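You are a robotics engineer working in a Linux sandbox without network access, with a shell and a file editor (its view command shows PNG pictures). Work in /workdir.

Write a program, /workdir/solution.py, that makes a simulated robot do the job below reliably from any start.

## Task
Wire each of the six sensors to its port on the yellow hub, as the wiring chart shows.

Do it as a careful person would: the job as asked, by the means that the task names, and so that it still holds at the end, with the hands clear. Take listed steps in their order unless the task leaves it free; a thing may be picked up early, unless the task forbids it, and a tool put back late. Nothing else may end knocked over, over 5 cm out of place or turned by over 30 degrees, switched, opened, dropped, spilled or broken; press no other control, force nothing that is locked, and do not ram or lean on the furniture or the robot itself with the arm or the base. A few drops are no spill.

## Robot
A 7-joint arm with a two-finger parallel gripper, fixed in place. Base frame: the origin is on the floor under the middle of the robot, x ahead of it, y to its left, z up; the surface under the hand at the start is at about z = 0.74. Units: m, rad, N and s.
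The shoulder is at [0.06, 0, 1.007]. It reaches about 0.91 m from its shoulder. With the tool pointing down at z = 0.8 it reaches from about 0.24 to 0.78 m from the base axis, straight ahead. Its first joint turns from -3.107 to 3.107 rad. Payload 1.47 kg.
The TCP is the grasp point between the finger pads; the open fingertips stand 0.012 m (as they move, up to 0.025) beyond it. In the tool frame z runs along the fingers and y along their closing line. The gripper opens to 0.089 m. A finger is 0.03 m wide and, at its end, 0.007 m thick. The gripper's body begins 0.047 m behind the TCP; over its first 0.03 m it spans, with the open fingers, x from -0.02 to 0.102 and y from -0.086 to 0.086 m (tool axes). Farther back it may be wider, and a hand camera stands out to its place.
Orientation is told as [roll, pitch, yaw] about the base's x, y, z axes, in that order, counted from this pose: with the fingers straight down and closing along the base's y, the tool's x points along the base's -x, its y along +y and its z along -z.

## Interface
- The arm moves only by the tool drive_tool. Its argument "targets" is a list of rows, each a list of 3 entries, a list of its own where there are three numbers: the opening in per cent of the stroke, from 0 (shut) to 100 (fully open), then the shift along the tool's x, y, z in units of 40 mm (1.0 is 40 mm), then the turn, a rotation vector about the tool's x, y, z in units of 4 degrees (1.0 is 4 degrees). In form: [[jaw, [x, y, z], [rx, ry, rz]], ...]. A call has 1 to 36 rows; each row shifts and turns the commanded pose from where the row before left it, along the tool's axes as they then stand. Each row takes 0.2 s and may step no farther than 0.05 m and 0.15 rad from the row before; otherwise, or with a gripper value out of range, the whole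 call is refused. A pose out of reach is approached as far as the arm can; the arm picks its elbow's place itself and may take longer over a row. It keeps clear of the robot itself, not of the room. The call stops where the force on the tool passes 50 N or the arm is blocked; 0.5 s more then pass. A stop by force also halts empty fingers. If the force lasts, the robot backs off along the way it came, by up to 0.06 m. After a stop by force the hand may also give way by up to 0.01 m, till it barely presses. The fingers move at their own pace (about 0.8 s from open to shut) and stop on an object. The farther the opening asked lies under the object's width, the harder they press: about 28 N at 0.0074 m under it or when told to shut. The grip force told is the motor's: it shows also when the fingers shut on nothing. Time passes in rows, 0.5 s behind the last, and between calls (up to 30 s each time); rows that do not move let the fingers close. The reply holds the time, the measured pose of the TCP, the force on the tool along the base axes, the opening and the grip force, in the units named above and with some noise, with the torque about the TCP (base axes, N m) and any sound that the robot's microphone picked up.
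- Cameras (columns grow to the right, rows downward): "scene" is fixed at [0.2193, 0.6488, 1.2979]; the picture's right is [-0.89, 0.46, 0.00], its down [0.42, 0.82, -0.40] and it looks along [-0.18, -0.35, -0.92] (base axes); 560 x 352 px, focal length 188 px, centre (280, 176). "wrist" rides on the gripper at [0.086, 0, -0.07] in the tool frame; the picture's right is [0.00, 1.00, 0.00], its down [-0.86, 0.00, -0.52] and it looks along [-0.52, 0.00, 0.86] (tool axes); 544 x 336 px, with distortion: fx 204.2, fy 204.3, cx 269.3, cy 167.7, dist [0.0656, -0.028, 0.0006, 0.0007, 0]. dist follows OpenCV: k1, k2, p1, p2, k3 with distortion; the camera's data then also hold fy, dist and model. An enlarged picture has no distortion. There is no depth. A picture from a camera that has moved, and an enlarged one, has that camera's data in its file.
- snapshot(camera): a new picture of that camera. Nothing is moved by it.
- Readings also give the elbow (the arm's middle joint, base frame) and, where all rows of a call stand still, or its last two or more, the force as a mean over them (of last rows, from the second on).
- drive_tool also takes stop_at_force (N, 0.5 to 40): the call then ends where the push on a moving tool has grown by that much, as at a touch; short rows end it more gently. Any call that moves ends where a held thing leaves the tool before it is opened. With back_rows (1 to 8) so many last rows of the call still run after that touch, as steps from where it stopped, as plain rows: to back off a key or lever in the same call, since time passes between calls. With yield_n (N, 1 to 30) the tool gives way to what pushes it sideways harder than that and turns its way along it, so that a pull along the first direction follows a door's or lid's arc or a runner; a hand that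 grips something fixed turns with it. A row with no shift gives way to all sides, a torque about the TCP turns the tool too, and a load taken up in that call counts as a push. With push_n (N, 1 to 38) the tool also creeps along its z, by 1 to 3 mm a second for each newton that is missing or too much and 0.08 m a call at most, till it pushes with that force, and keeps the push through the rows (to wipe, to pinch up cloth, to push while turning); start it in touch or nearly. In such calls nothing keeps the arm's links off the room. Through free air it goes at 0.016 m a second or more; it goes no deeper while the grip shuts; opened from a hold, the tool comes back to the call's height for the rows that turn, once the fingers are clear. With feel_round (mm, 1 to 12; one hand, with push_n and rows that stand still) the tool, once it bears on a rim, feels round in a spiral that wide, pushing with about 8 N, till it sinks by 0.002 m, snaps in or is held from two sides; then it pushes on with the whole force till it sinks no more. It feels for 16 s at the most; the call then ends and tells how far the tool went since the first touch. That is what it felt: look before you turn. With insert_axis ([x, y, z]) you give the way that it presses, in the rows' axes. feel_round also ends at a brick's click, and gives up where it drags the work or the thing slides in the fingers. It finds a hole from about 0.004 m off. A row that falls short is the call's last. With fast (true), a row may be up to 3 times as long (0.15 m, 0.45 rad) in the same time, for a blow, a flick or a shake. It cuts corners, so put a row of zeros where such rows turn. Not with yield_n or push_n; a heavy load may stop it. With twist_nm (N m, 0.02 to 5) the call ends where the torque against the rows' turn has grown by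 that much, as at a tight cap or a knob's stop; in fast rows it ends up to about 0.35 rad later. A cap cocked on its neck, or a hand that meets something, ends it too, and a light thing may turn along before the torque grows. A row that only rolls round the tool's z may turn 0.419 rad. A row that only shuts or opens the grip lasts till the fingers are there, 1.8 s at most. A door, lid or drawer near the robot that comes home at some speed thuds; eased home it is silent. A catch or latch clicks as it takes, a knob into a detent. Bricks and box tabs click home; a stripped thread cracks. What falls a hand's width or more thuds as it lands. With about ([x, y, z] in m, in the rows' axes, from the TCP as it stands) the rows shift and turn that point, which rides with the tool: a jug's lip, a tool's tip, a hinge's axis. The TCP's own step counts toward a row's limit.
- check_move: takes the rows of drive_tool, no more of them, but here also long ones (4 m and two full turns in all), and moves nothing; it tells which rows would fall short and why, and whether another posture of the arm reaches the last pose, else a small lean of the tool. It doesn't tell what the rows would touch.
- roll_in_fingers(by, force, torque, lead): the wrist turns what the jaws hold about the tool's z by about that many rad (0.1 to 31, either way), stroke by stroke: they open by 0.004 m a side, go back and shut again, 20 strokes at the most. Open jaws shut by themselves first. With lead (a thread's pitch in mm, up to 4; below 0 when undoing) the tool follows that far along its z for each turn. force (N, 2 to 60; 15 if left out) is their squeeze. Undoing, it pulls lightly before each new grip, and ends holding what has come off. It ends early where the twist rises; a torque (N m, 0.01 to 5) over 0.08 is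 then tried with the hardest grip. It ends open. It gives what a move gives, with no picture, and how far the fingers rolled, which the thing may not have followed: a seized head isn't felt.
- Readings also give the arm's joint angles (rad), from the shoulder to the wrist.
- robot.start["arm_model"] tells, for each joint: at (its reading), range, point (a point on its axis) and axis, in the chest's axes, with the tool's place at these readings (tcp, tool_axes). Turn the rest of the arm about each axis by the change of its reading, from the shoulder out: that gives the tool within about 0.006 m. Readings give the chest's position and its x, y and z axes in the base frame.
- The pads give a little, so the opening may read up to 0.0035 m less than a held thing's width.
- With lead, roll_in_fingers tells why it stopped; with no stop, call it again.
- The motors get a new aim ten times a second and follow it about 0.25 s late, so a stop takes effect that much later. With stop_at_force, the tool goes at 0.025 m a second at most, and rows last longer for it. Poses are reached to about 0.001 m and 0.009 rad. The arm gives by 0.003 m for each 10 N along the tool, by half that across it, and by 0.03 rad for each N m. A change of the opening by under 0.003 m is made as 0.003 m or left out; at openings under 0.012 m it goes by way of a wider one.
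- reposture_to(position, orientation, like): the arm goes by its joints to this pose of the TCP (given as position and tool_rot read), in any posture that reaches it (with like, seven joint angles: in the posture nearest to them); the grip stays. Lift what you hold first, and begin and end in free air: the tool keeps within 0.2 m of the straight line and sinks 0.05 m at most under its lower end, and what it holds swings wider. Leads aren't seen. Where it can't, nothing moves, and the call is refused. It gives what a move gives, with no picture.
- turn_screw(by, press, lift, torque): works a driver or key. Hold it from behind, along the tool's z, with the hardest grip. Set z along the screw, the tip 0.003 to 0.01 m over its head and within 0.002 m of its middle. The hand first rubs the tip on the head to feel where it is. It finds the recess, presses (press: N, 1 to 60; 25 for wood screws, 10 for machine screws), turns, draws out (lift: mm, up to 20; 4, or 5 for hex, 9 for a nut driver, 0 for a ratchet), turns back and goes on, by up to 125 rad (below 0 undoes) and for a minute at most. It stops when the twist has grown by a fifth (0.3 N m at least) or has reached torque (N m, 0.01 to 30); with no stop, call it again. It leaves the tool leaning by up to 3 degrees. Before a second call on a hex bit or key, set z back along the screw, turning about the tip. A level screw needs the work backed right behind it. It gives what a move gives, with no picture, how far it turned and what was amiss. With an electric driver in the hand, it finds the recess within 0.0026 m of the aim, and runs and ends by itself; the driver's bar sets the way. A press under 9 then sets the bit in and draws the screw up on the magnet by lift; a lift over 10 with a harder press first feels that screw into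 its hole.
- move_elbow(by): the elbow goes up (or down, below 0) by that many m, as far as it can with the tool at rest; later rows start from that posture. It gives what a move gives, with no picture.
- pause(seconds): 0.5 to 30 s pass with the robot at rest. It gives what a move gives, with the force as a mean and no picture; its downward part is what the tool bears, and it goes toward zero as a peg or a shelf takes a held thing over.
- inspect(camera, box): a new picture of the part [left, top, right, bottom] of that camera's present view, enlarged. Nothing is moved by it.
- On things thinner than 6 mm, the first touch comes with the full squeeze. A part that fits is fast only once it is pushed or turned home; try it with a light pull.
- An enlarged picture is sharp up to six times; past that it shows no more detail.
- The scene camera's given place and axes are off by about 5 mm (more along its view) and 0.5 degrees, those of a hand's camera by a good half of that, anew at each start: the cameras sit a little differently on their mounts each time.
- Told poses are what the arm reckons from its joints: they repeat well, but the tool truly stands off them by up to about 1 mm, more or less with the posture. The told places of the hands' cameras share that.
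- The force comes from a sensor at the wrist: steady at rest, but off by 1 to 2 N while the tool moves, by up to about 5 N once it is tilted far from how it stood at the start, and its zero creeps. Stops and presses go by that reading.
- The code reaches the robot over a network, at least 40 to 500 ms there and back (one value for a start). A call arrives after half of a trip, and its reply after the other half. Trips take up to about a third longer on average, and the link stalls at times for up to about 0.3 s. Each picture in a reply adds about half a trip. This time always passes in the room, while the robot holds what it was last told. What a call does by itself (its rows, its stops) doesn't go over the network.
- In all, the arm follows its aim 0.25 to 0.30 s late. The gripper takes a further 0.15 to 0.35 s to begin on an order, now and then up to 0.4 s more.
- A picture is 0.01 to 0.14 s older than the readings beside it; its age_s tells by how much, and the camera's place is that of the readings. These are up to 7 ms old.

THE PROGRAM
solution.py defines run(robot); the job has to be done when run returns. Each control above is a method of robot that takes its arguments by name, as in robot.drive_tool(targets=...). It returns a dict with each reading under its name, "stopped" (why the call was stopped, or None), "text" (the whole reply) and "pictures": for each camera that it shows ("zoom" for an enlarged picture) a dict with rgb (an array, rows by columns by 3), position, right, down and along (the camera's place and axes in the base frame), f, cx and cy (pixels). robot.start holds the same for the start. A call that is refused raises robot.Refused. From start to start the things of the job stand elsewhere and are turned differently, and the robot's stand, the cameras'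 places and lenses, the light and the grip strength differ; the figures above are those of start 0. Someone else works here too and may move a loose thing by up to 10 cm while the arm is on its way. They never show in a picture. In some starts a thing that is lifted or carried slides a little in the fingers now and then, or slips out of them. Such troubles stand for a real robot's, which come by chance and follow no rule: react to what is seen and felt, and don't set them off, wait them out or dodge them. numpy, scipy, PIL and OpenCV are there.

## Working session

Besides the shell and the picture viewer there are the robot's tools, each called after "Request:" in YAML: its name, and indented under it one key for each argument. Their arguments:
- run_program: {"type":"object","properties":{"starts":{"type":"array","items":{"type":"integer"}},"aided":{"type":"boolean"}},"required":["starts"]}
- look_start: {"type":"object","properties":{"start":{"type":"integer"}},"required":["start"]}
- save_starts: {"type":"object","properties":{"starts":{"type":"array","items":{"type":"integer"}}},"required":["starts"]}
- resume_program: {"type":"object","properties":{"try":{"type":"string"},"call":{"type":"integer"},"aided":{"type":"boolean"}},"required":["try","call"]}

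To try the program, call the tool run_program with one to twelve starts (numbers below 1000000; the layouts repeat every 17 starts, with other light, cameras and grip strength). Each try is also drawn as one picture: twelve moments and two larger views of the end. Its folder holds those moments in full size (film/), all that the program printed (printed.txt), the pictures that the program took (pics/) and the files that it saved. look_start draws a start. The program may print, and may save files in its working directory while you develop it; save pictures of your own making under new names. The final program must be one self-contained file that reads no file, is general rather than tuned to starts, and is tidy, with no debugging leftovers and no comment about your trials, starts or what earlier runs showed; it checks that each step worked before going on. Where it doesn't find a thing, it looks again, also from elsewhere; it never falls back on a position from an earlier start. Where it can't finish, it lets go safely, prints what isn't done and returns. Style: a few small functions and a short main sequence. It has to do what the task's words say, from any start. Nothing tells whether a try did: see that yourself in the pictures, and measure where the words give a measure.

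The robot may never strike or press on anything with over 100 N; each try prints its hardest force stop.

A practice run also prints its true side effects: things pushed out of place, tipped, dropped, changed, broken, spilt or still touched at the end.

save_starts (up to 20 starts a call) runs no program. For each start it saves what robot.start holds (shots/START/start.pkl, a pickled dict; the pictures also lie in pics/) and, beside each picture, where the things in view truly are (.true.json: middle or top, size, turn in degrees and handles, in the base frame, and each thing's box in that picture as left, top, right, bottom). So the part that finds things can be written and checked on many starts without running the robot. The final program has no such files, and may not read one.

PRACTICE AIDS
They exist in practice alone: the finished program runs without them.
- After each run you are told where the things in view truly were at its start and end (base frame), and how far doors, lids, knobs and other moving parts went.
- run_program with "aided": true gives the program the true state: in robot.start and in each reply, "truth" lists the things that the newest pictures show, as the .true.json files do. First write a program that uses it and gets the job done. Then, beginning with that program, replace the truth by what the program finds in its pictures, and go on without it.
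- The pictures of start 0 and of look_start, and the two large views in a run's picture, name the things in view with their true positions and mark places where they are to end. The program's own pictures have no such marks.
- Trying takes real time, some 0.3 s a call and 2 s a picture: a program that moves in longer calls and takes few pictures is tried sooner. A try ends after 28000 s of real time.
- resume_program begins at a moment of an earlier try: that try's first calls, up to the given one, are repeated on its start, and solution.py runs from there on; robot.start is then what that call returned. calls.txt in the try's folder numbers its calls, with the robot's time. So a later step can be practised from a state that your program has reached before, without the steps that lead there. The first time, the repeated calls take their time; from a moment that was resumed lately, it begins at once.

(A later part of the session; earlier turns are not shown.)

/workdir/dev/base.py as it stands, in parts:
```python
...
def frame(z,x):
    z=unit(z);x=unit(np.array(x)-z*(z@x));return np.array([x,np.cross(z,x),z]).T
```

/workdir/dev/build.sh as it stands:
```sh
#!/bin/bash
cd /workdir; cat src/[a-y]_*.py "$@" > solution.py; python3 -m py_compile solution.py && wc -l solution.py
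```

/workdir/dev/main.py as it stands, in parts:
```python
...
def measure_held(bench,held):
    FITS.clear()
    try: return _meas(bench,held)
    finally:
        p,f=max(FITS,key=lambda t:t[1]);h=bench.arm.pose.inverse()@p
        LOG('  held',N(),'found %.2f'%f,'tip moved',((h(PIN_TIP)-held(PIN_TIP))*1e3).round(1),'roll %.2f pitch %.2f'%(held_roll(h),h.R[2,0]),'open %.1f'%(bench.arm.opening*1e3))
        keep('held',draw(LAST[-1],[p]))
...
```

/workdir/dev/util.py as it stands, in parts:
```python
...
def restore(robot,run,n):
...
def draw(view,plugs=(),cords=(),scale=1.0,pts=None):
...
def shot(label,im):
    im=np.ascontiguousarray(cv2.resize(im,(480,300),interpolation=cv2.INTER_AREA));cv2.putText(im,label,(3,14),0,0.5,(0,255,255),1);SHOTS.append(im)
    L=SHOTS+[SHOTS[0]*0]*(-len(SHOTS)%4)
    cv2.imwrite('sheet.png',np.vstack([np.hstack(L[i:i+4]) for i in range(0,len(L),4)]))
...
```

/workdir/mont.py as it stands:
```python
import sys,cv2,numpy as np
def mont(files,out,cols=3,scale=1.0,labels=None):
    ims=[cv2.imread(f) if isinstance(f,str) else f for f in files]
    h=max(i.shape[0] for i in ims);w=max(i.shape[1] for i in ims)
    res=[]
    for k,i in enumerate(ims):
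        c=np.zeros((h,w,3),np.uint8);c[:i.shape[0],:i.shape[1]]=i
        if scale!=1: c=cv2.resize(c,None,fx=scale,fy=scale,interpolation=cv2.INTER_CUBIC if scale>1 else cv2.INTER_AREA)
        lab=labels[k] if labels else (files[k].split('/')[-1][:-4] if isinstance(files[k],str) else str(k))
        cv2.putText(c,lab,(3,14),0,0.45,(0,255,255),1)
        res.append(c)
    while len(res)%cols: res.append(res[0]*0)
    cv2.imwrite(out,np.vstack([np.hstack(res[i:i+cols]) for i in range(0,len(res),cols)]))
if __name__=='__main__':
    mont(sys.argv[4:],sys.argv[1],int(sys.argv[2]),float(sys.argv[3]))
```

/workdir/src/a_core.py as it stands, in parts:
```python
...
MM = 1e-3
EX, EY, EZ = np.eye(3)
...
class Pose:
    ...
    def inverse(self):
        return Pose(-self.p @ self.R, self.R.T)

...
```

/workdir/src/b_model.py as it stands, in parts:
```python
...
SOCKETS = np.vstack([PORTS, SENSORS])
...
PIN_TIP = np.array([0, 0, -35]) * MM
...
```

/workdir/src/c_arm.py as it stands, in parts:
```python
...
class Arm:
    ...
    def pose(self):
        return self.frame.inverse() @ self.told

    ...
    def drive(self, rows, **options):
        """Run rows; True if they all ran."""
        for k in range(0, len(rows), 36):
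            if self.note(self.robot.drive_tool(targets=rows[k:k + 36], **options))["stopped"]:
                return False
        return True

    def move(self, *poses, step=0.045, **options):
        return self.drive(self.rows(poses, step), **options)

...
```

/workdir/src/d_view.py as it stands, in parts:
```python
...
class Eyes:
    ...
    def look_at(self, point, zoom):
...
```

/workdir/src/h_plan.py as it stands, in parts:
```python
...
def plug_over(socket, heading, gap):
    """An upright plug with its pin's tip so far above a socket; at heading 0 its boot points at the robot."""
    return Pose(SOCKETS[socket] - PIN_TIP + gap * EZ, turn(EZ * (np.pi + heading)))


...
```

Request:
run_program:
  starts: [0,1,3,6,9,11]

```text
start 0: the program ran to its end; ended at 70 s after 48 calls; force stops 0; side effects: none; picture: runs/018_start0/film.png
truly, at the start (base frame, m): yellow sensor lead middle [0.243, 0.673, 0.77]; orange sensor plug middle [0.276, 0.726, 0.747], turned -86.0 degrees; orange sensor plug middle [0.171, 0.666, 0.746], turned 141.0 degrees; white sensor lead middle [0.253, 0.706, 0.791]; orange sensor plug middle [0.31, 0.605, 0.748], turned -123.0 degrees; orange sensor plug middle [0.238, 0.763, 0.746], turned 168.0 degrees; black sensor lead middle [0.538, 0.422, 0.761]; orange sensor plug middle [0.483, 0.426, 0.75], turned -132.0 degrees; orange sensor plug middle [0.547, 0.37, 0.749], turned 44.0 degrees; green sensor lead middle [0.684, 0.464, 0.751]; orange sensor plug middle [0.583, 0.482, 0.754], turned -119.0 degrees; orange sensor plug middle [0.618, 0.463, 0.747], turned 12.0 degrees; red sensor lead middle [0.65, 0.33, 0.759]; orange sensor plug middle [0.569, 0.395, 0.765], turned -45.0 degrees; purple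 sensor lead middle [0.685, 0.365, 0.756]; orange sensor plug middle [0.579, 0.351, 0.761], turned -119.0 degrees
truly, at the end (base frame, m): yellow sensor lead middle [0.243, 0.673, 0.77]; orange sensor plug middle [0.276, 0.726, 0.747], turned -86.0 degrees; orange sensor plug middle [0.171, 0.666, 0.746], turned 141.0 degrees; white sensor lead middle [0.253, 0.706, 0.791]; orange sensor plug middle [0.31, 0.605, 0.748], turned -123.0 degrees; orange sensor plug middle [0.238, 0.763, 0.746], turned 168.0 degrees; black sensor lead middle [0.538, 0.422, 0.761]; orange sensor plug middle [0.483, 0.426, 0.75], turned -132.0 degrees; orange sensor plug middle [0.547, 0.37, 0.749], turned 44.0 degrees; green sensor lead middle [0.684, 0.464, 0.751]; orange sensor plug middle [0.583, 0.482, 0.754], turned -119.0 degrees; orange sensor plug middle [0.618, 0.463, 0.747], turned 12.0 degrees; red sensor lead middle [0.65, 0.33, 0.759]; orange sensor plug middle [0.569, 0.395, 0.765], turned -45.0 degrees; purple sensor lead middle [0.685, 0.365, 0.756]; orange sensor plug middle [0.579, 0.351, 0.761], turned -119.0 degrees
Looking again: the chart's rows are not all seen
Looking again: the chart's rows are not all seen
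Looking again: the chart's rows are not all seen
EXC
seated 0 steps 0 t 69 real 43

start 1: the program ran to its end; ended at 63 s after 44 calls; force stops 0; side effects: none; picture: runs/018_start1/film.png
truly, at the start (base frame, m): yellow sensor lead middle [0.692, -0.153, 0.777]; orange sensor plug middle [0.687, -0.224, 0.75], turned 130.0 degrees; orange sensor plug middle [0.779, -0.175, 0.746], turned 111.0 degrees; white sensor lead middle [0.722, -0.215, 0.777]; orange sensor plug middle [0.717, -0.173, 0.748], turned -25.0 degrees; orange sensor plug middle [0.792, -0.256, 0.746], turned 111.0 degrees; black sensor lead middle [0.667, -0.345, 0.771]; orange sensor plug middle [0.573, -0.392, 0.765], turned -137.0 degrees; orange sensor plug middle [0.742, -0.231, 0.746], turned -145.0 degrees; green sensor lead middle [0.567, -0.383, 0.78]; orange sensor plug middle [0.507, -0.396, 0.749], turned -26.0 degrees; orange sensor plug middle [0.597, -0.329, 0.749], turned 169.0 degrees; red sensor lead middle [0.357, -0.672, 0.754]; orange sensor plug middle [0.359, -0.74, 0.746], turned 46.0 degrees; orange sensor plug middle [0.335, -0.704, 0.749], turned -50.0 degrees; purple sensor lead middle [0.284, -0.68, 0.753]
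truly, at the end (base frame, m): yellow sensor lead middle [0.692, -0.153, 0.777]; orange sensor plug middle [0.687, -0.224, 0.75], turned 130.0 degrees; orange sensor plug middle [0.779, -0.175, 0.746], turned 111.0 degrees; white sensor lead middle [0.722, -0.215, 0.777]; orange sensor plug middle [0.717, -0.173, 0.748], turned -25.0 degrees; orange sensor plug middle [0.792, -0.256, 0.746], turned 111.0 degrees; black sensor lead middle [0.667, -0.345, 0.771]; orange sensor plug middle [0.742, -0.231, 0.746], turned -145.0 degrees; red sensor lead middle [0.357, -0.672, 0.754]; orange sensor plug middle [0.359, -0.74, 0.746], turned 46.0 degrees; orange sensor plug middle [0.335, -0.704, 0.749], turned -50.0 degrees; purple sensor lead middle [0.284, -0.68, 0.753]; orange sensor plug middle [0.276, -0.727, 0.747], turned 88.0 degrees; orange sensor plug middle [0.228, -0.624, 0.747], turned -171.0 degrees
Looking again: the chart's rows are not all seen
Looking again: the chart's rows are not all seen
Looking again: the chart's rows are not all seen
EXC
seated 0 steps 0 t 63 real 41

start 3: the program ran to its end; ended at 410 s after 241 calls; force stops 0; side effects: none; picture: runs/018_start3/film.png
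truly, at the start (base frame, m): yellow sensor lead middle [0.324, 0.601, 0.762]; orange sensor plug middle [0.35, 0.691, 0.747], turned 92.0 degrees; orange sensor plug middle [0.215, 0.637, 0.747], turned 91.0 degrees; white sensor lead middle [0.43, 0.569, 0.759]; orange sensor plug middle [0.376, 0.53, 0.749], turned 61.0 degrees; orange sensor plug middle [0.466, 0.498, 0.765], turned -45.0 degrees; black sensor lead middle [0.436, 0.439, 0.814]; orange sensor plug middle [0.415, 0.495, 0.748], turned 64.0 degrees; orange sensor plug middle [0.47, 0.447, 0.749], turned 43.0 degrees; green sensor lead middle [0.697, 0.461, 0.755]; orange sensor plug middle [0.65, 0.431, 0.747], turned 11.0 degrees; orange sensor plug middle [0.674, 0.38, 0.752], turned 59.0 degrees; red sensor lead middle [0.778, 0.346, 0.744]; orange sensor plug middle [0.729, 0.341, 0.747], turned -148.0 degrees; orange sensor plug middle [0.751, 0.296, 0.746], turned -169.0 degrees; purple sensor lead middle [0.689, 0.321, 0.759]
truly, at the end (base frame, m): yellow sensor lead middle [0.45, 0.143, 0.767]; orange sensor plug middle [0.541, 0.173, 0.747], turned 29.0 degrees; orange sensor plug middle [0.379, 0.25, 0.75], turned 91.0 degrees; white sensor lead middle [0.43, 0.569, 0.759]; orange sensor plug middle [0.376, 0.53, 0.749], turned 61.0 degrees; orange sensor plug middle [0.466, 0.498, 0.765], turned -45.0 degrees; black sensor lead middle [0.436, 0.439, 0.814]; orange sensor plug middle [0.415, 0.495, 0.748], turned 64.0 degrees; orange sensor plug middle [0.47, 0.447, 0.749], turned 43.0 degrees; green sensor lead middle [0.697, 0.461, 0.755]; orange sensor plug middle [0.65, 0.431, 0.747], turned 11.0 degrees; orange sensor plug middle [0.674, 0.38, 0.752], turned 59.0 degrees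; red sensor lead middle [0.778, 0.346, 0.744]; orange sensor plug middle [0.729, 0.341, 0.747], turned -148.0 degrees; orange sensor plug middle [0.751, 0.296, 0.746], turned -169.0 degrees; purple sensor lead middle [0.689, 0.321, 0.759]
Looking again: the chart's rows are not all seen
Looking again: the chart's rows are not all seen
Looking again: the plug did not click in
Looking again: the plug did not click in
seated 0 steps 3 t 409 real 380

start 6: the program ran to its end; ended at 66 s after 46 calls; force stops 0; side effects: none; picture: runs/018_start6/film.png
truly, at the start (base frame, m): yellow sensor lead middle [0.632, -0.183, 0.766]; orange sensor plug middle [0.663, -0.15, 0.748], turned 31.0 degrees; orange sensor plug middle [0.619, -0.079, 0.746], turned -135.0 degrees; white sensor lead middle [0.632, -0.307, 0.766]; orange sensor plug middle [0.717, -0.213, 0.747], turned 32.0 degrees; orange sensor plug middle [0.533, -0.306, 0.748], turned 136.0 degrees; black sensor lead middle [0.502, -0.322, 0.803]; orange sensor plug middle [0.583, -0.251, 0.749], turned -30.0 degrees; orange sensor plug middle [0.449, -0.391, 0.749], turned 132.0 degrees; green sensor lead middle [0.379, -0.49, 0.772]; orange sensor plug middle [0.458, -0.528, 0.747], turned 129.0 degrees; orange sensor plug middle [0.401, -0.579, 0.747], turned -60.0 degrees; red sensor lead middle [0.246, -0.67, 0.766]; orange sensor plug middle [0.221, -0.72, 0.746], turned -113.0 degrees; orange sensor plug middle [0.268, -0.577, 0.75], turned -58.0 degrees; purple sensor lead middle [0.3, -0.557, 0.772]
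truly, at the end (base frame, m): green sensor lead middle [0.379, -0.49, 0.772]; orange sensor plug middle [0.458, -0.528, 0.747], turned 129.0 degrees; orange sensor plug middle [0.401, -0.579, 0.747], turned -60.0 degrees; red sensor lead middle [0.246, -0.67, 0.766]; orange sensor plug middle [0.221, -0.72, 0.746], turned -113.0 degrees; orange sensor plug middle [0.268, -0.577, 0.75], turned -58.0 degrees; purple sensor lead middle [0.3, -0.557, 0.772]; orange sensor plug middle [0.193, -0.649, 0.748], turned -105.0 degrees; orange sensor plug middle [0.374, -0.465, 0.748], turned 136.0 degrees
Looking again: the chart's rows are not all seen
Looking again: the chart's rows are not all seen
Looking again: the chart's rows are not all seen
EXC
seated 0 steps 0 t 66 real 43

start 9: the program ran to its end; ended at 359 s after 187 calls; force stops 0; side effects: none; picture: runs/018_start9/film.png
truly, at the start (base frame, m): yellow sensor lead middle [0.643, 0.398, 0.751]; orange sensor plug middle [0.583, 0.377, 0.757], turned 3.0 degrees; orange sensor plug middle [0.569, 0.423, 0.746], turned -15.0 degrees; white sensor lead middle [0.753, 0.131, 0.752]; orange sensor plug middle [0.715, 0.183, 0.747], turned -82.0 degrees; orange sensor plug middle [0.698, 0.122, 0.749], turned -136.0 degrees; black sensor lead middle [0.661, 0.045, 0.759]; orange sensor plug middle [0.632, 0.127, 0.765], turned -90.0 degrees; orange sensor plug middle [0.594, -0.007, 0.749], turned 6.0 degrees; green sensor lead middle [0.63, 0.033, 0.762]; orange sensor plug middle [0.581, 0.163, 0.764], turned 161.0 degrees; orange sensor plug middle [0.59, -0.086, 0.763], turned -69.0 degrees; red sensor lead middle [0.681, -0.19, 0.774]; orange sensor plug middle [0.593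, -0.141, 0.751], turned 179.0 degrees; orange sensor plug middle [0.675, -0.251, 0.748], turned 150.0 degrees; purple sensor lead middle [0.679, -0.234, 0.752]
truly, at the end (base frame, m): yellow sensor lead middle [0.641, 0.397, 0.748]; orange sensor plug middle [0.58, 0.378, 0.75], turned 2.0 degrees; orange sensor plug middle [0.569, 0.423, 0.746], turned -15.0 degrees; white sensor lead middle [0.753, 0.131, 0.752]; orange sensor plug middle [0.715, 0.183, 0.747], turned -82.0 degrees; orange sensor plug middle [0.698, 0.122, 0.749], turned -136.0 degrees; black sensor lead middle [0.422, 0.072, 0.768]; orange sensor plug middle [0.544, 0.031, 0.799], turned 92.0 degrees; orange sensor plug middle [0.367, 0.143, 0.746], turned 102.0 degrees; green sensor lead middle [0.63, 0.033, 0.762]; orange sensor plug middle [0.581, 0.163, 0.764], turned 161.0 degrees; orange sensor plug middle [0.59, -0.086, 0.763], turned -69.0 degrees; label feeder middle [0.531, 0.62, 0.777], turned -90.0 degrees; leaflet middle [0.869, 0.635, 0.873], turned -90.0 degrees; label middle [0.486, 0.62, 0.815], turned -90.0 degrees
Looking again: the chart's rows are not all seen
Looking again: the chart's rows are not all seen
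Looking again: the cord caught
seated 1 steps 3 t 358 real 269

start 11: the program ran to its end; ended at 86 s after 53 calls; force stops 0; side effects: none; picture: runs/018_start11/film.png
truly, at the start (base frame, m): yellow sensor lead middle [0.667, 0.388, 0.745]; orange sensor plug middle [0.567, 0.415, 0.748], turned 99.0 degrees; orange sensor plug middle [0.61, 0.368, 0.749], turned -78.0 degrees; white sensor lead middle [0.667, 0.226, 0.75]; orange sensor plug middle [0.59, 0.21, 0.764], turned -61.0 degrees; orange sensor plug middle [0.641, 0.31, 0.747], turned 93.0 degrees; black sensor lead middle [0.568, 0.057, 0.79]; orange sensor plug middle [0.599, 0.168, 0.749], turned -6.0 degrees; orange sensor plug middle [0.593, -0.089, 0.749], turned 161.0 degrees; green sensor lead middle [0.764, -0.088, 0.757]; orange sensor plug middle [0.708, -0.048, 0.747], turned -170.0 degrees; orange sensor plug middle [0.707, -0.13, 0.749], turned -97.0 degrees; red sensor lead middle [0.617, -0.048, 0.77]; orange sensor plug middle [0.595, 0.096, 0.757], turned 47.0 degrees; orange sensor plug middle [0.596, -0.161, 0.759], turned -113.0 degrees; purple sensor lead middle [0.658, -0.314, 0.751]
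truly, at the end (base frame, m): yellow sensor lead middle [0.667, 0.388, 0.745]; orange sensor plug middle [0.567, 0.415, 0.748], turned 99.0 degrees; orange sensor plug middle [0.61, 0.368, 0.749], turned -78.0 degrees; white sensor lead middle [0.667, 0.226, 0.75]; orange sensor plug middle [0.59, 0.21, 0.764], turned -61.0 degrees; orange sensor plug middle [0.641, 0.31, 0.747], turned 93.0 degrees; black sensor lead middle [0.568, 0.057, 0.79]; orange sensor plug middle [0.599, 0.168, 0.749], turned -6.0 degrees; orange sensor plug middle [0.593, -0.089, 0.749], turned 161.0 degrees; green sensor lead middle [0.764, -0.088, 0.757]; orange sensor plug middle [0.708, -0.048, 0.747], turned -170.0 degrees; orange sensor plug middle [0.707, -0.13, 0.749], turned -97.0 degrees; red sensor lead middle [0.617, -0.048, 0.77]; orange sensor plug middle [0.595, 0.096, 0.757], turned 47.0 degrees; orange sensor plug middle [0.596, -0.161, 0.759], turned -113.0 degrees; purple sensor lead middle [0.658, -0.314, 0.751]
Looking again: the chart's rows are not all seen
Looking again: the chart's rows are not all seen
Looking again: the chart's rows are not all seen
EXC
seated 0 steps 0 t 85 real 49
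```

```bash
cd /workdir && cat runs/018_start3/log.txt runs/018_start9/log.txt; python3 mont.py v/m.png 3 0.8 runs/018_start0/pics/04[3-8]_zoom.png runs/018_start3/pics/04[0-9]_zoom.png; ls runs/018_start0/pics | tail -7
```

```text
wiring [(6, 1), (7, 3), (8, 0), (9, 5), (10, 2), (11, 4)] True
== call 45 t=73 real 50 seated [] views 22 plugs 12 p2:0.88 g2:0.83 r2:0.81 y2:0.75 w2:0.68 b2:0.51
 take yellow plug w8 roll 1.72 cost 0.5 at [4, 379, 29] z [-0.11 -0.13 -0.99]
 land 53 [-165, -200, 0] -> [-72, 40, 150]
 roll 55 wall [-50, 20] roll 1.58
 push 59 socket 2 heading 0.15
  held 61 found 0.78 tip moved [-6.8 -0.3  0.8] roll 0.02 pitch -0.03 open 8.0
  held 63 found 0.83 tip moved [-0.3 -0.2  0.4] roll 0.02 pitch -0.03 open 8.0
  held 68 found 0.86 tip moved [-0.5  0.1  0.6] roll 0.02 pitch -0.05 open 8.0
  held 70 found 0.83 tip moved [-0.3 -0.5  0. ] roll 0.03 pitch -0.05 open 8.0
   call 72 drive_tool stopped in row 4: the force on the tool changed by as much as was asked; the commanded pose now lies on the row's line, as far along as the tool got [] [-0.5 -0.6  1.1] open 0.0080
  held 75 found 0.86 tip moved [-0.5  0.   0.4] roll 0.03 pitch -0.07 open 8.0
  held 77 found 0.83 tip moved [-0.4  0.4  0.2] roll 0.02 pitch -0.06 open 8.0
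 SETBACK 80 the plug did not click in at [-23, 15, 112] F [ 0.  -0.1 -0.3] open 8.0
   call 83 drive_tool stopped in row 17: the force on the tool changed by as much as was asked; the commanded pose now lies on the row's line, as far along as the tool got [] [ 0.  -0.2  1.3] open 0.0080
   call 84 drive_tool stopped in row 1: the force on the tool changed by as much as was asked; the commanded pose now lies on the row's line, as far along as the tool got [] [0.1 0.  0.6] open 0.0080
== call 140 t=245 real 199 seated [] views 32 plugs 12 p2:0.84 r2:0.83 g2:0.77 w2:0.70 b2:0.60 y2:0.39
 take yellow plug w8 roll 1.40 cost 0.3 at [-171, -5, 30] z [-0.15 -0.08 -0.99]
 land 148 [-165, -200, 0] -> [48, -42, 150]
 roll 150 wall [20, -20] roll 1.36
 push 154 socket 2 heading 0.15
  held 156 found 0.75 tip moved [-4.  -1.   0.9] roll 0.03 pitch -0.08 open 8.0
  held 158 found 0.81 tip moved [-0.4 -0.1  0.4] roll 0.02 pitch -0.09 open 8.0
  held 163 found 0.83 tip moved [-0.5  0.3  0.4] roll 0.02 pitch -0.10 open 8.0
  held 165 found 0.81 tip moved [-0.3 -0.1  0.3] roll 0.03 pitch -0.10 open 8.0
  held 170 found 0.84 tip moved [-1.1 -0.3  0.3] roll 0.03 pitch -0.13 open 8.0
  held 172 found 0.80 tip moved [-0.7 -0.6 -0.3] roll 0.04 pitch -0.14 open 8.0
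   call 174 drive_tool stopped in row 4: the force on the tool changed by as much as was asked; the commanded pose now lies on the row's line, as far along as the tool got [] [-0.5 -0.7  1.5] open 0.0080
 SETBACK 175 the plug did not click in at [-25, 14, 110] F [ 0.  -0.3 -0.5] open 8.0
   call 178 drive_tool stopped in row 14: the force on the tool changed by as much as was asked; the commanded pose now lies on the row's line, as far along as the tool got [] [-0.1 -0.3  0.7] open 0.0080
   call 179 drive_tool stopped in row 1: the force on the tool changed by as much as was asked; the commanded pose now lies on the row's line, as far along as the tool got [] [-0.2 -0.2 -0.2] open 0.0080
== call 241 t=409 real 380 seated [] views 32 plugs 12 p2:0.87 y2:0.82 r2:0.83 g2:0.79 w2:0.71 b2:0.61
wiring [(6, 1), (7, 3), (8, 0), (9, 5), (10, 2), (11, 4)] True
== call 48 t=97 real 59 seated [] views 22 plugs 12 g2:0.86 y2:0.78 b2:0.77 w2:0.74 p2:0.73 r2:0.69
 take black plug w14 roll -0.00 cost 0.0 at [75, 77, 51] z [-0.  0. -1.]
 land 56 [-165, 200, 0] -> [0, -18, 150]
 push 59 socket 3 heading -0.15
  held 61 found 0.58 tip moved [ 1.   0.6 -1.1] roll -0.02 pitch 0.06 open 13.9
  held 63 found 0.59 tip moved [-1.8 -0.3  0.4] roll -0.00 pitch 0.02 open 13.9
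  held 65 found 0.65 tip moved [-0.6 -0.2  0.3] roll 0.01 pitch 0.01 open 13.9
   call 67 drive_tool stopped in row 4: the force on the tool changed by as much as was asked; the commanded pose now lies on the row's line, as far along as the tool got [] [-1.  -1.   1.8] open 0.0139
  held 70 found 0.68 tip moved [0.3 0.1 0.3] roll 0.01 pitch 0.03 open 13.9
  held 72 found 0.69 tip moved [-0.5 -0.2  0.2] roll 0.01 pitch 0.02 open 13.9
  held 77 found 0.71 tip moved [-0.6  0.3  0.5] roll 0.00 pitch 0.01 open 13.9
  held 79 found 0.70 tip moved [-0.3 -0.4  0. ] roll 0.01 pitch 0.01 open 13.9
   call 82 drive_tool stopped in row 10: the force on the tool changed by as much as was asked; the commanded pose now lies on the row's line, as far along as the tool got ['heard: snap'] [-0.4 -0.2  0.9] open 0.0136
== call 117 t=237 real 170 seated [3] views 18 plugs 8 b2:0.84 g2:0.77 w2:0.48 r1:0.62
 take black cord 54 cost 2.7 at [-114, 127, 40] z [-0.29 -0.03 -0.96]
 land 125 [-165, 150, 0] -> [-165, 73, 30]
   call 127 drive_tool stopped in row 6: the force on the tool changed by as much as was asked; the commanded pose now lies on the row's line, as far along as the tool got [] [0.6 0.2 2. ] open 0.0037
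 SETBACK 127 the cord caught at [-162, 81, 39] F [0.6 0.2 2. ] open 3.7
   call 131 drive_tool stopped in row 1: the force on the tool changed by as much as was asked; the commanded pose now lies on the row's line, as far along as the tool got [] [-0.5  0.6  0.7] open 0.0037
== call 187 t=358 real 269 seated [3] views 32 plugs 12 g2:0.85 b2:0.83 y2:0.83 p2:0.75 w2:0.79 r2:0.71
045_zoom.png
048_zoom.json
048_zoom.png
053_zoom.json
053_zoom.png
057_zoom.json
057_zoom.png
```

View /workdir/v/m.png

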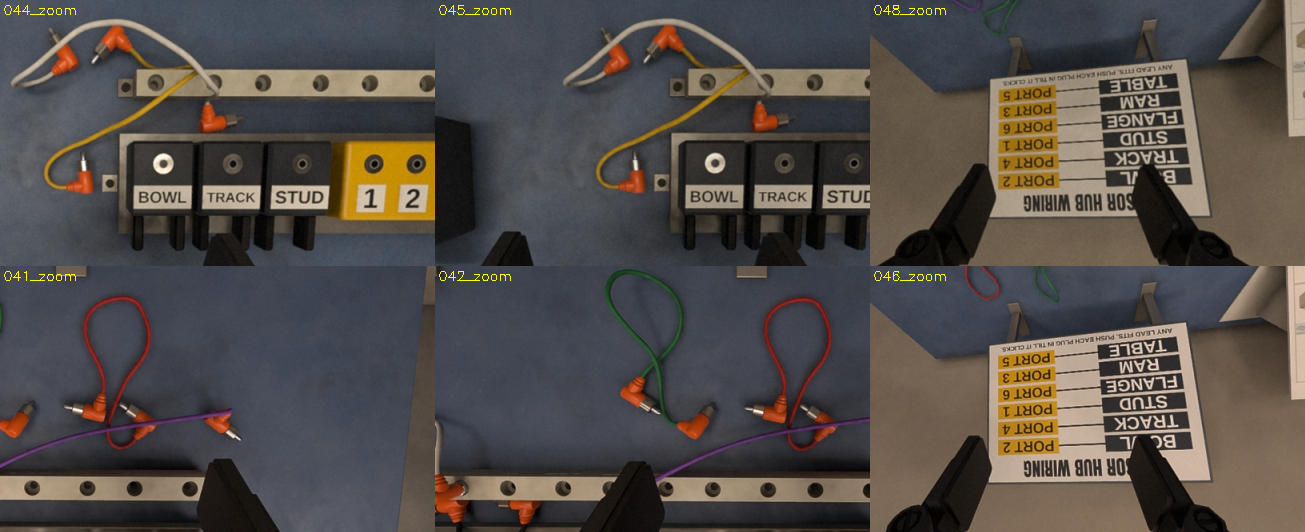

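```bash
cd /workdir && python3 mont.py v/m.png 3 1 runs/018_start3/d00{61,63,70}_held.jpg runs/018_start9/d00{61,65,79}_held.jpg; cat dev/e7.py | head -60
```

```text
def held(eyes,arm,B,guess,label,zoom=3.2,fit=False):
    v=eyes.look_at(guess([0,0,-0.008]),zoom)
    if fit:
        e,r=outline_rays([v],guess.p,200)
        guess=fit_plug(guess,e,r,np.array([2,1.5,1,1,.7,.7,.5,.5,.5])*MM);print(label,fmt(arm.pose.inverse()@guess))
    shot(label,draw(v,[guess]));return guess
def close_look(arm,eyes,B,plug,g):
    vs=[]
    for dy in (-1,1):
        p=g.moved(EZ*.05).turned(g.R[:,0]*0.3*dy,plug.p)
        arm.travel(p,0.86);vs.append(eyes.look_at(plug([4,0,-10]*np.ones(3)*MM),5))
    new,s=refine_plug(plug,vs,B,[]);print('refine',s,fmt(plug.inverse()@new))
    for v in vs: shot('look',draw(v,[new]))
    return new
def boot_grasp(plug,B,gap=1.0):
    up=np.sign(plug.R[2,1]);x=unit(-plug.R[:,0]*[1,1,0])
    R=axes_from(-EZ,x)
    p=plug.p-x*(15.5+7+gap)*MM;p[2]=B.p[2]+TIP_Z+1.2*MM
    return Pose(p,R)
def run(robot):
    arm,eyes,B,plugs=setup(robot,'007_start5');robot=arm.robot
    plug=min(plugs,key=lambda p:norm(p.p-[.74,.037,.746]));print(fmt(B.inverse()@plug))
    arm.grip(0.024)
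    plug=close_look(arm,eyes,B,plug,boot_grasp(plug,B));g=boot_grasp(plug,B)
    print(arm.model.posture(g))
    arm.move(g.moved(EZ*.02));arm.move(g.moved(EZ*.02));arm.move(g,step=.005,stop_at_force=4);print(arm.reply['stopped'],(arm.pose.p-g.p)*1e3);held(eyes,arm,B,plug,'at')
    arm.grip(0);arm.wait(2);print(arm.opening,arm.force)
    H=arm.pose.inverse()@plug;print(fmt(H))
    arm.move(arm.pose.moved(EZ*.09),step=.02);arm.wait(2);print(arm.opening,arm.force)
    H=arm.pose.inverse()@held(eyes,arm,B,arm.pose@H,'lifted',fit=True)
    s=-np.sign(H.R[1,2])   # pin along s*y
    def hand(tilt,at):
        z=B.R@[np.sin(tilt),0,-np.cos(tilt)];y=s*B.R@[-np.cos(tilt),0,-np.sin(tilt)]
        R=np.array([np.cross(y,z),y,z]).T
        return Pose(B(at)-R@H.p,R)
    Y=0.03;L=0.0335;lean=0.45
    def at(e,back=0): return [0.087+L*np.cos(e)+0.002+back,Y,0.007+0.006*(e-lean)+L*np.sin(e)]
    arm.travel(hand(lean,at(lean,0.008)).moved(EZ*.02),arm.pose.p[2]);arm.move(hand(lean,at(lean,0.004)),step=.01);arm.wait(2);print(arm.joints,arm.force)
    held(eyes,arm,B,arm.pose@H,'tilted');scene_shot(robot,'tilted',B([.1,Y,.03]))
    last=hand(lean,at(lean,0.004));f0=arm.force
    def go(p):
        nonlocal last
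        m=arm.pose;arm.pose=last;rows=arm.rows([p,p,p],0.002);arm.drive(rows);last=p
        print(((arm.pose.p-p.p)*1e3).round(1),(arm.force-f0).round(1),arm.reply['moment'],arm.opening)
    for e in np.linspace(lean,np.pi/2,9):
        go(hand(lean,at(e)))
    held(eyes,arm,B,arm.pose@H,'rolled');scene_shot(robot,'rolled',B([.1,Y,.03]))
    for t in np.linspace(lean,0,4)[1:]:
        go(hand(t,at(np.pi/2)))
    go(hand(0,at(np.pi/2,0.005)));arm.move(arm.pose.moved(EZ*.05))
    H=Pose(H.p,H.R@turn(EX*np.pi/2)) if (H.R@turn(EX*np.pi/2))[2,2]<0 else Pose(H.p,H.R@turn(-EX*np.pi/2))
    p=held(eyes,arm,B,arm.pose@H,'up',fit=True);scene_shot(robot,'up',B([.1,Y,.07]))
    pickle.dump(P(arm.pose.inverse()@p),open('/workdir/dev/H.pkl','wb'))
```

View /workdir/v/m.png

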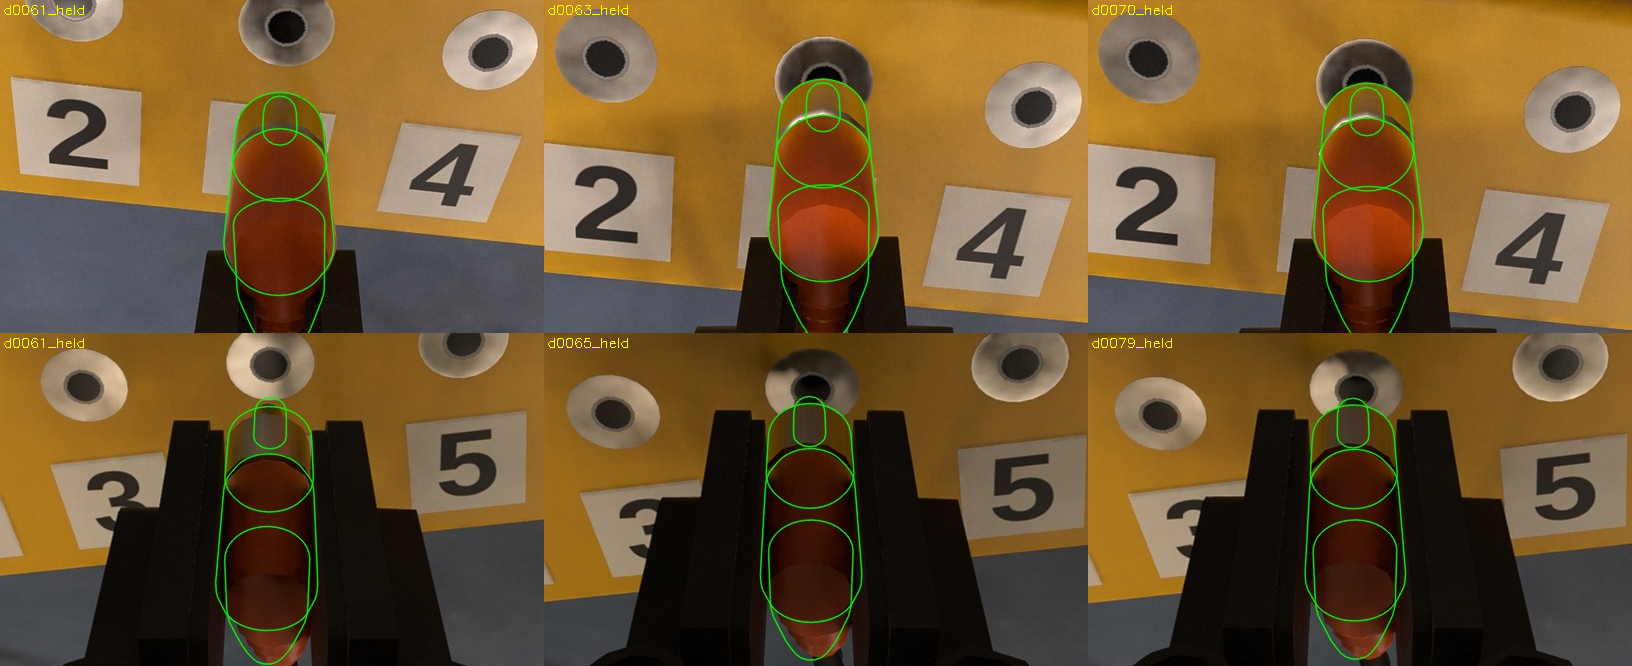

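```bash
cd /workdir && cat > dev/e12.py <<'E'
def run(robot):
    three=robot.start['opening']<.01
    bench,scene=restore(robot,*(('018_start3',45) if three else ('018_start9',48)));arm=bench.arm;arm.jaw=0
    so,hd=(2,.15) if three else (3,-.15)
    held=measure_held(bench,arm.pose.inverse()@plug_over(so,hd,.004))
    arm.move(plug_over(so,hd,.003)@held.inverse());f0=arm.force
    last=plug_over(so,hd,.003)@held.inverse()
    for g in (1,-1,-2,-3,-4,-5,-6,-8,-10,-12,-14,-16):
        goal=plug_over(so,hd,g*MM)@held.inverse()
        row=[0,((goal.p-last.p)@last.R/.04).tolist(),[0,0,0]];last=goal;z=[0,[0,0,0],[0,0,0]]
        arm.drive([row,z,z,z])
        print(g,(((arm.pose@held)(PIN_TIP)-SOCKETS[so])*1e3).round(1),((arm.force-f0)@arm.frame.R).round(1),'snap' in arm.reply['text'])
        if g in(-2,-5,-10,-16): shot(str(g),draw(bench.eyes.look_at(SOCKETS[so]+EZ*.015,4),[arm.pose@held]))
E
dev/build.sh dev/util.py dev/e12.py
```

```text
1812 solution.py
```

Request:
resume_program:
  try: "018_start3"
  call: 63

```text
start 3: the program ran to its end; ended at 178 s after 18 calls; force stops 0; side effects: yellow sensor lead b is still touched; picture: runs/019_start3/film.png
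truly, at the start (base frame, m): yellow sensor lead middle [0.324, 0.601, 0.762]; orange sensor plug middle [0.35, 0.691, 0.747], turned 92.0 degrees; orange sensor plug middle [0.215, 0.637, 0.747], turned 91.0 degrees; white sensor lead middle [0.43, 0.569, 0.759]; orange sensor plug middle [0.376, 0.53, 0.749], turned 61.0 degrees; orange sensor plug middle [0.466, 0.498, 0.765], turned -45.0 degrees; black sensor lead middle [0.436, 0.439, 0.814]; orange sensor plug middle [0.415, 0.495, 0.748], turned 64.0 degrees; orange sensor plug middle [0.47, 0.447, 0.749], turned 43.0 degrees; green sensor lead middle [0.697, 0.461, 0.755]; orange sensor plug middle [0.65, 0.431, 0.747], turned 11.0 degrees; orange sensor plug middle [0.674, 0.38, 0.752], turned 59.0 degrees; red sensor lead middle [0.778, 0.346, 0.744]; orange sensor plug middle [0.729, 0.341, 0.747], turned -148.0 degrees; orange sensor plug middle [0.751, 0.296, 0.746], turned -169.0 degrees; purple sensor lead middle [0.689, 0.321, 0.759]
truly, at the end (base frame, m): yellow sensor lead middle [0.394, 0.262, 0.786]; orange sensor plug middle [0.439, 0.184, 0.747], turned -45.0 degrees; orange sensor plug middle [0.479, 0.362, 0.802], turned 143.0 degrees; white sensor lead middle [0.43, 0.569, 0.759]; orange sensor plug middle [0.376, 0.53, 0.749], turned 61.0 degrees; orange sensor plug middle [0.466, 0.498, 0.765], turned -45.0 degrees; black sensor lead middle [0.436, 0.439, 0.814]; orange sensor plug middle [0.415, 0.495, 0.748], turned 64.0 degrees; orange sensor plug middle [0.47, 0.447, 0.749], turned 43.0 degrees; green sensor lead middle [0.697, 0.461, 0.755]; orange sensor plug middle [0.65, 0.431, 0.747], turned 11.0 degrees; orange sensor plug middle [0.674, 0.38, 0.752], turned 59.0 degrees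; red sensor lead middle [0.778, 0.346, 0.744]; orange sensor plug middle [0.729, 0.341, 0.747], turned -148.0 degrees; purple sensor lead middle [0.689, 0.321, 0.759]; orange sensor plug middle [0.544, 0.367, 0.751], turned -135.0 degrees
1 [-0.1 -0.2  0.6] [ 0.  -0.3 -0. ] False
-1 [-0.3 -0.2 -0.6] [-0.7 -0.1  1.4] False
-2 [-0.2 -0.1 -1.1] [-0.5 -0.4  2.2] False
-3 [ 0.  -0.3 -1.6] [-0.9 -0.4  3.6] False
-4 [-0.  -0.4 -1.9] [-1.1  0.1  4. ] False
-5 [ 0.1 -0.2 -2.6] [-1.9  0.1  5.2] False
-6 [ 0.2 -0.2 -2.8] [-3.4  0.1  7.4] False
-8 [ 0.1 -0.5 -3.5] [-3.  -0.1  7.7] False
-10 [ 0.4 -1.2 -4.4] [-5.1 -0.2 10.7] False
-12 [ 0.6 -1.4 -4.7] [-5.3 -0.9 11.9] False
-14 [ 1.5 -1.8 -5. ] [-6.1 -0.9 14.8] False
-16 [ 2.1 -1.7 -5.1] [-6.2 -1.3 16.4] False
```

View /workdir/runs/019_start3/sheet.png

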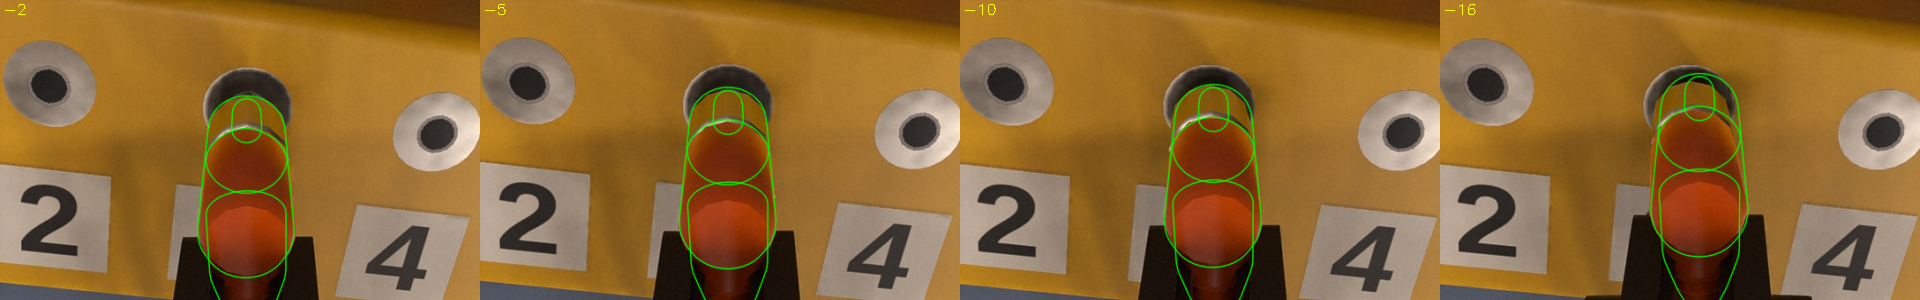

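```bash
cd /workdir && cat dev/e9.py dev/e8.py | cut -c1-220; ls runs | head -40 | tr '\n' ' '; for r in runs/01[012]_*; do echo $r; cut -c1-200 $r/printed.txt | head -24; done
```

```text
ROUND=[(.02,.11,.4),(.02,.33,.4),(.19,.37,.25),(.19,.19,.25),(.19,0,.25),(.19,-.19,.25),(.19,-.37,.25),(.02,-.33,.4),(.02,-.11,.4)]
def run(robot):
    t0=time.time()
    arm=Arm(robot);eyes=Eyes(robot,arm);arm.grip(1)
    board,s=find_board(View(robot.start['pictures']['scene']))
    arm.travel(viewpoint(arm,eyes,board,board([0.1,0,0.38])),0.98)
    v0=eyes.look_at(board([0.05,0,0]),1.05);board,s2=find_board(v0)
    views=[];cal=[];chart=[];J=[]
    for y,spin,roll in ((-.1,-1.3,.25),(.1,1.3,-.25)):
        arm.travel(viewpoint(arm,eyes,board,board([.06,y,.28]),spin,-0.1,roll),0.93)
        cal+=[eyes.look_at(board([0.03,y-np.sign(y)*d,0.03]),2.2) for d in(0.03,0.16)]
    t1=arm.reply['t'];r1=time.time()
    for x,y,pitch in ROUND:
        arm.travel(viewpoint(arm,eyes,board,board([x,y,.29]),0,pitch),0.9);J.append(arm.joints[2])
        views+=[eyes.look_at(board([0.06 if x<.1 else .14,np.clip(y+d,-.32,.32),0]),1.7) for d in(-.13,.13)]
    t2=arm.reply['t'];r2=time.time()
    B,M,e=calibrate(views+cal,board);eyes.mount=M
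    for y in(-.1,.1):
        R=B.R@turn(EZ*np.pi)@DOWN@turn(EY*1.3);arm.move(Pose(B([0.05,y,.36])-R@eyes.seat.p,R))
        chart+=[eyes.look_at(B([.3,0,.2]),z) for z in(1.05,2.2)]
    F=find_plugs(views+cal,B)
    print('%.2f'%(e*1e3),len(F),'%.0f %.0f'%(t2-t1,r2-r1),np.round(J,1))
    pickle.dump(dict(views=[pack(v) for v in views+cal+[v0]],chart=[pack(v) for v in chart],board=P(B),mount=P(M),plugs=[P(p) for p,_ in F]),open('log.pkl','wb'))
def held(eyes,arm,B,H,label,rolls=(0,),pitches=(-.15,0,.15),sp=[.002,.0005,.002,.3,.3,.03]):
    v=eyes.look_at(arm.pose(H([0,0,-0.012])),4);best=[]
    for r in rolls:
      for q in pitches:
        h=Pose(H.p,H.R@turn(EX*r)).turned(EY*q,H([.013,0,0]))
        best.append(fit_edges(v.hand@h,[v],B,SEARCHES,(v.hand@Pose(H.p,h.R),v.hand.R,sp)))
    p,s=max(best,key=lambda b:b[1]);h=v.hand.inverse()@p
    print(label,'%.2f'%s,fmt(h),'tip',(B.local(p(PIN_TIP))*1e3).round(1));shot(label,draw(v,[p]));return h
def run(robot):
    arm,eyes,B,plugs=setup(robot,'007_start5');robot=arm.robot;arm.jaw=0
    H=Pose([.0242,0,.021],axes_from([.17,-.18,-.97],np.array([-.98,0,-.17])))
    goal=Pose(B(SENSORS[2]+EZ*SEATED),B.R@turn(EZ*np.pi))
    arm.travel((goal@H.inverse()).moved(EZ*.02),0.87);arm.wait(2)
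    H=held(eyes,arm,B,H,'over');g=goal@H.inverse()
    arm.move(g.moved(EZ*.012));arm.wait(2);H=held(eyes,arm,B,H,'over')
    scene_shot(robot,'over',goal.p);f0=arm.force
    d=(g.R.T@-EZ/40).tolist()
    for dz in np.arange(11,-14,-1):
        arm.drive([[0,d,[0,0,0]]]+[[0,[0,0,0],[0,0,0]]]*2)
        print(dz,((arm.pose.p-g.p)*1e3).round(1),(arm.force-f0).round(1),arm.opening,[l for l in arm.reply['text'].split('\n') if l.split(':')[0] not in ('t','position','tool_rot','ft_force','mean force','moment','openin
        if dz in(5,0,-5): H=held(eyes,arm,B,H,'dz%d'%dz)
        if arm.force[2]>25: break
    held(eyes,arm,B,H,'in');print(arm.pose.p)
    arm.grip(0.02);print(arm.pose.p,arm.force);arm.move(arm.pose.moved(EZ*.05));v=eyes.look_at(goal.p,4);shot('out',draw(v,[goal]))
    scene_shot(robot,'out',goal.p)
002_start0 003_start8 004_start3 005_start3 006_start0 006_start1 006_start10 006_start13 006_start4 006_start5 006_start8 006_start9 007_start13 007_start4 007_start5 008_start5 009_start5 010_start5 011_start5 012_start5 013_start0 013_start1 013_start2 013_start3 013_start4 013_start5 013_start6 013_start7 013_start8 014_start10 014_start11 014_start12 014_start13 014_start14 014_start15 014_start16 014_start9 015_start3 015_start5 016_start3 runs/010_start5
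[128.5  78.2   6.4] z[-0.95 -0.32 -0.07] x[-0.31  0.94 -0.13]
refine 1.009314245248802 [ 0.  -0.2  0.8] z[ 0.07 -0.07  1.  ] x[ 1.    0.04 -0.06]
[ 0.0748  0.9033  0.      1.2811 -0.0001  0.957   1.3986]
None [ 0.848  -0.3091  0.5239]
0.008 [-0.2  0.1 -0.1]
[23.3  0.5 20.4] z[0.   1.   0.01] x[-0.99  0.    0.16]
0.008 [-0.2  0.1 -0.2]
lifted [22.9  0.5 20.7] z[0.02 1.   0.03] x[-0.94  0.    0.33]
[-0.478  0.459  0.45   2.058 -2.59   0.162  0.834] [ 1.1  2.1 -0.2]
48 [48.0001 89.475  65.0919] [ 1.2  2.2 -0.4] [-0.24, 0.09, -0.23] 0.008
45 [46.5493 90.0887 64.6619] [ 3.7  2.4 -0.3] [-0.22, 0.01, -0.29] 0.008
42 [43.288  89.8926 66.3683] [4.9 2.  0.8] [-0.2, -0.06, -0.31] 0.008
39 [41.1939 88.9338 67.3446] [6.7 1.6 2.8] [-0.16, -0.1, -0.36] 0.008
36 [39.0772 87.7302 68.0683] [9.3 0.3 6.5] [-0.13, -0.21, -0.43] 0.008
33 [34.8588 88.2015 68.2077] [10.9 -2.  11.1] [-0.12, -0.31, -0.44] 0.008
30 [32.3589 88.766  69.7827] [12.1 -2.1 16. ] [-0.06, -0.4, -0.5] 0.008
27 [30.573  89.5504 70.5218] [13.7 -2.6 22.8] [0.1, -0.57, -0.52] 0.008
0.7 [26.572  90.2934 73.003 ] [10.2 -3.4 28.8] [0.09, -0.56, -0.41] 0.0076
0.6 [27.0759 90.1176 73.2058] [10.2 -4.4 33.8] [0.18, -0.57, -0.37] 0.0076
0.5 [16.0498 88.6004 51.6148] [0.  0.4 2.7] [-0.25, 0.02, -0.12] 0.0
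0.4 [26.0663 90.0257 66.4858] [ 0.3  1.2 -0.2] [-0.17, 0.04, -0.07] 0.0
0.3 [27.2232 89.8269 67.6262] [ 0.1  0.8 -0.1] [-0.12, 0.01, -0.03] 0.0
0.2 [27.454  90.0669 68.3301] [-0.2  0.5 -0.2] [-0.08, -0.03, 0.0] 0.0
0.1 [26.7252 90.4608 67.5583] [-0.1  0.1 -0.3] [-0.03, -0.02, 0.01] 0.0
runs/011_start5
[128.5  78.2   6.4] z[-0.95 -0.32 -0.07] x[-0.31  0.94 -0.13]
refine 1.0081879838357442 [ 0.  -0.2  0.8] z[ 0.07 -0.07  1.  ] x[ 1.    0.04 -0.06]
[ 0.0748  0.9033  0.      1.281  -0.0001  0.9571  1.3993]
None [-0.3642 -0.1178  0.0239]
0.008 [ 0.   0.1 -0.1]
[23.5 -0.5 20. ] z[0.01 1.   0.01] x[-0.99  0.01  0.17]
0.008 [-0.1  0.1 -0.3]
lifted [23.1  0.4 20.3] z[0.02 1.   0.02] x[-0.95  0.01  0.3 ]
[-0.625  0.778  0.565  1.798 -0.956  0.326 -0.988] [ 0.6  1.4 -0.1]
[1.  0.2 0.9] [2.  0.  0.5] [-0.17, 0.03, -0.12] 0.008
[ 1.4 -0.7 -0.6] [ 3.1  0.2 -0.2] [-0.18, -0.04, -0.17] 0.008
[ 1.3 -1.  -0.6] [ 3.2 -0.3 -0.2] [-0.18, -0.07, -0.15] 0.008
[ 1.5 -0.5 -0.6] [ 3.5 -0.1 -0.3] [-0.18, -0.09, -0.15] 0.008
[ 0.6 -0.2  0.2] [ 2.5 -0.2 -0.2] [-0.18, -0.06, -0.12] 0.008
[ 1.7 -0.2  0.1] [ 3.9  0.  -0.3] [-0.17, -0.08, -0.15] 0.008
[1.5 0.2 0.6] [3.3 0.5 0.2] [-0.17, -0.06, -0.14] 0.008
[ 0.9  0.3 -0.1] [3.5 0.  0.2] [-0.14, -0.1, -0.13] 0.008
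[ 1.  -0.4  0.7] [2.8 0.2 0.2] [-0.15, -0.08, -0.13] 0.008
[ 1.1 -0.3 -0.1] [ 1.3 -0.5  0.3] [-0.12, -0.05, -0.06] 0.008
[ 0.9 -0.  -0. ] [ 1.7 -1.2  0.4] [-0.03, -0.14, -0.04] 0.008
[0.7 0.5 0.3] [ 1.3 -1.1  0.3] [0.0, -0.12, -0.03] 0.008
[ 0.   0.6 -0.1] [-1.  -1.3 -0.1] [-0.01, -0.05, 0.01] 0.008
up [39.7 -1.3 -1. ] z[-0.19 -0.23 -0.95] x[-0.98  0.1   0.18]
runs/012_start5
over 0.62 [23.1  0.3 20.3] z[ 0.08 -0.05 -1.  ] x[-1.    0.02 -0.08] tip [  1.3 159.7  57.7]
over 0.80 [22.8  0.4 20.3] z[ 0.06 -0.02 -1.  ] x[-1.    0.02 -0.06] tip [  0.9 155.7  49.6]
11 [ 0.4  0.3 11.6] [ 0.  -0.2  0.1] 0.008 []
10 [ 0.1  0.2 10.5] [ 0.  -0.2  0.1] 0.008 []
9 [0.1 0.  9.4] [ 0.  -0.2  0.1] 0.008 []
8 [ 0.2 -0.1  8.7] [-0.4 -0.2  1. ] 0.008 []
7 [ 0.1 -0.1  8.4] [-0.6 -0.2  2.1] 0.008 []
6 [0.1 0.2 7.9] [-1.1 -0.4  3.4] 0.008 []
5 [0.1 0.2 7.4] [-1.6 -0.4  4.2] 0.008 []
dz5 0.77 [22.4  0.7 20.4] z[ 0.08 -0.05 -1.  ] x[-1.    0.02 -0.08] tip [ -0.2 154.7  44.4]
4 [0.1 0.2 7. ] [-2.2 -0.5  5.2] 0.008 []
3 [0.1 0.2 6.8] [-2.8 -0.6  6.2] 0.008 []
2 [0.  0.2 6.7] [-3.8 -0.8  8.1] 0.008 []
1 [0.1 0.2 5.5] [-3.7 -0.7  8.2] 0.008 []
0 [0.1 0.2 5.1] [-4.4 -0.9  9.7] 0.008 []
dz0 0.80 [22.5  0.8 20.7] z[ 0.08 -0.04 -1.  ] x[-1.    0.02 -0.08] tip [ -0.2 154.9  41.9]
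-1 [0.1 0.3 5. ] [-4.8 -0.8 10.2] 0.008 []
-2 [0.  1.2 4.3] [-5.6 -1.1 12.1] 0.008 []
-3 [0.2 1.8 3.9] [-6.2 -0.5 13.6] 0.008 []
-4 [0.2 1.8 3.7] [-6.1 -0.1 14.1] 0.008 []
-5 [0.2 1.8 3.4] [-6.6 -0.1 15.6] 0.008 []
dz-5 0.80 [22.4  0.9 20.7] z[ 0.09 -0.09 -0.99] x[-1.    0.01 -0.09] tip [ -0.2 154.7  40.3]
-6 [ 0.2  1.5 -0.4] [-3.8  0.8 10.4] 0.008 ['heard: snap']
-7 [ 0.2  1.7 -0.4] [-5.7 -0.8 12.7] 0.008 []
```

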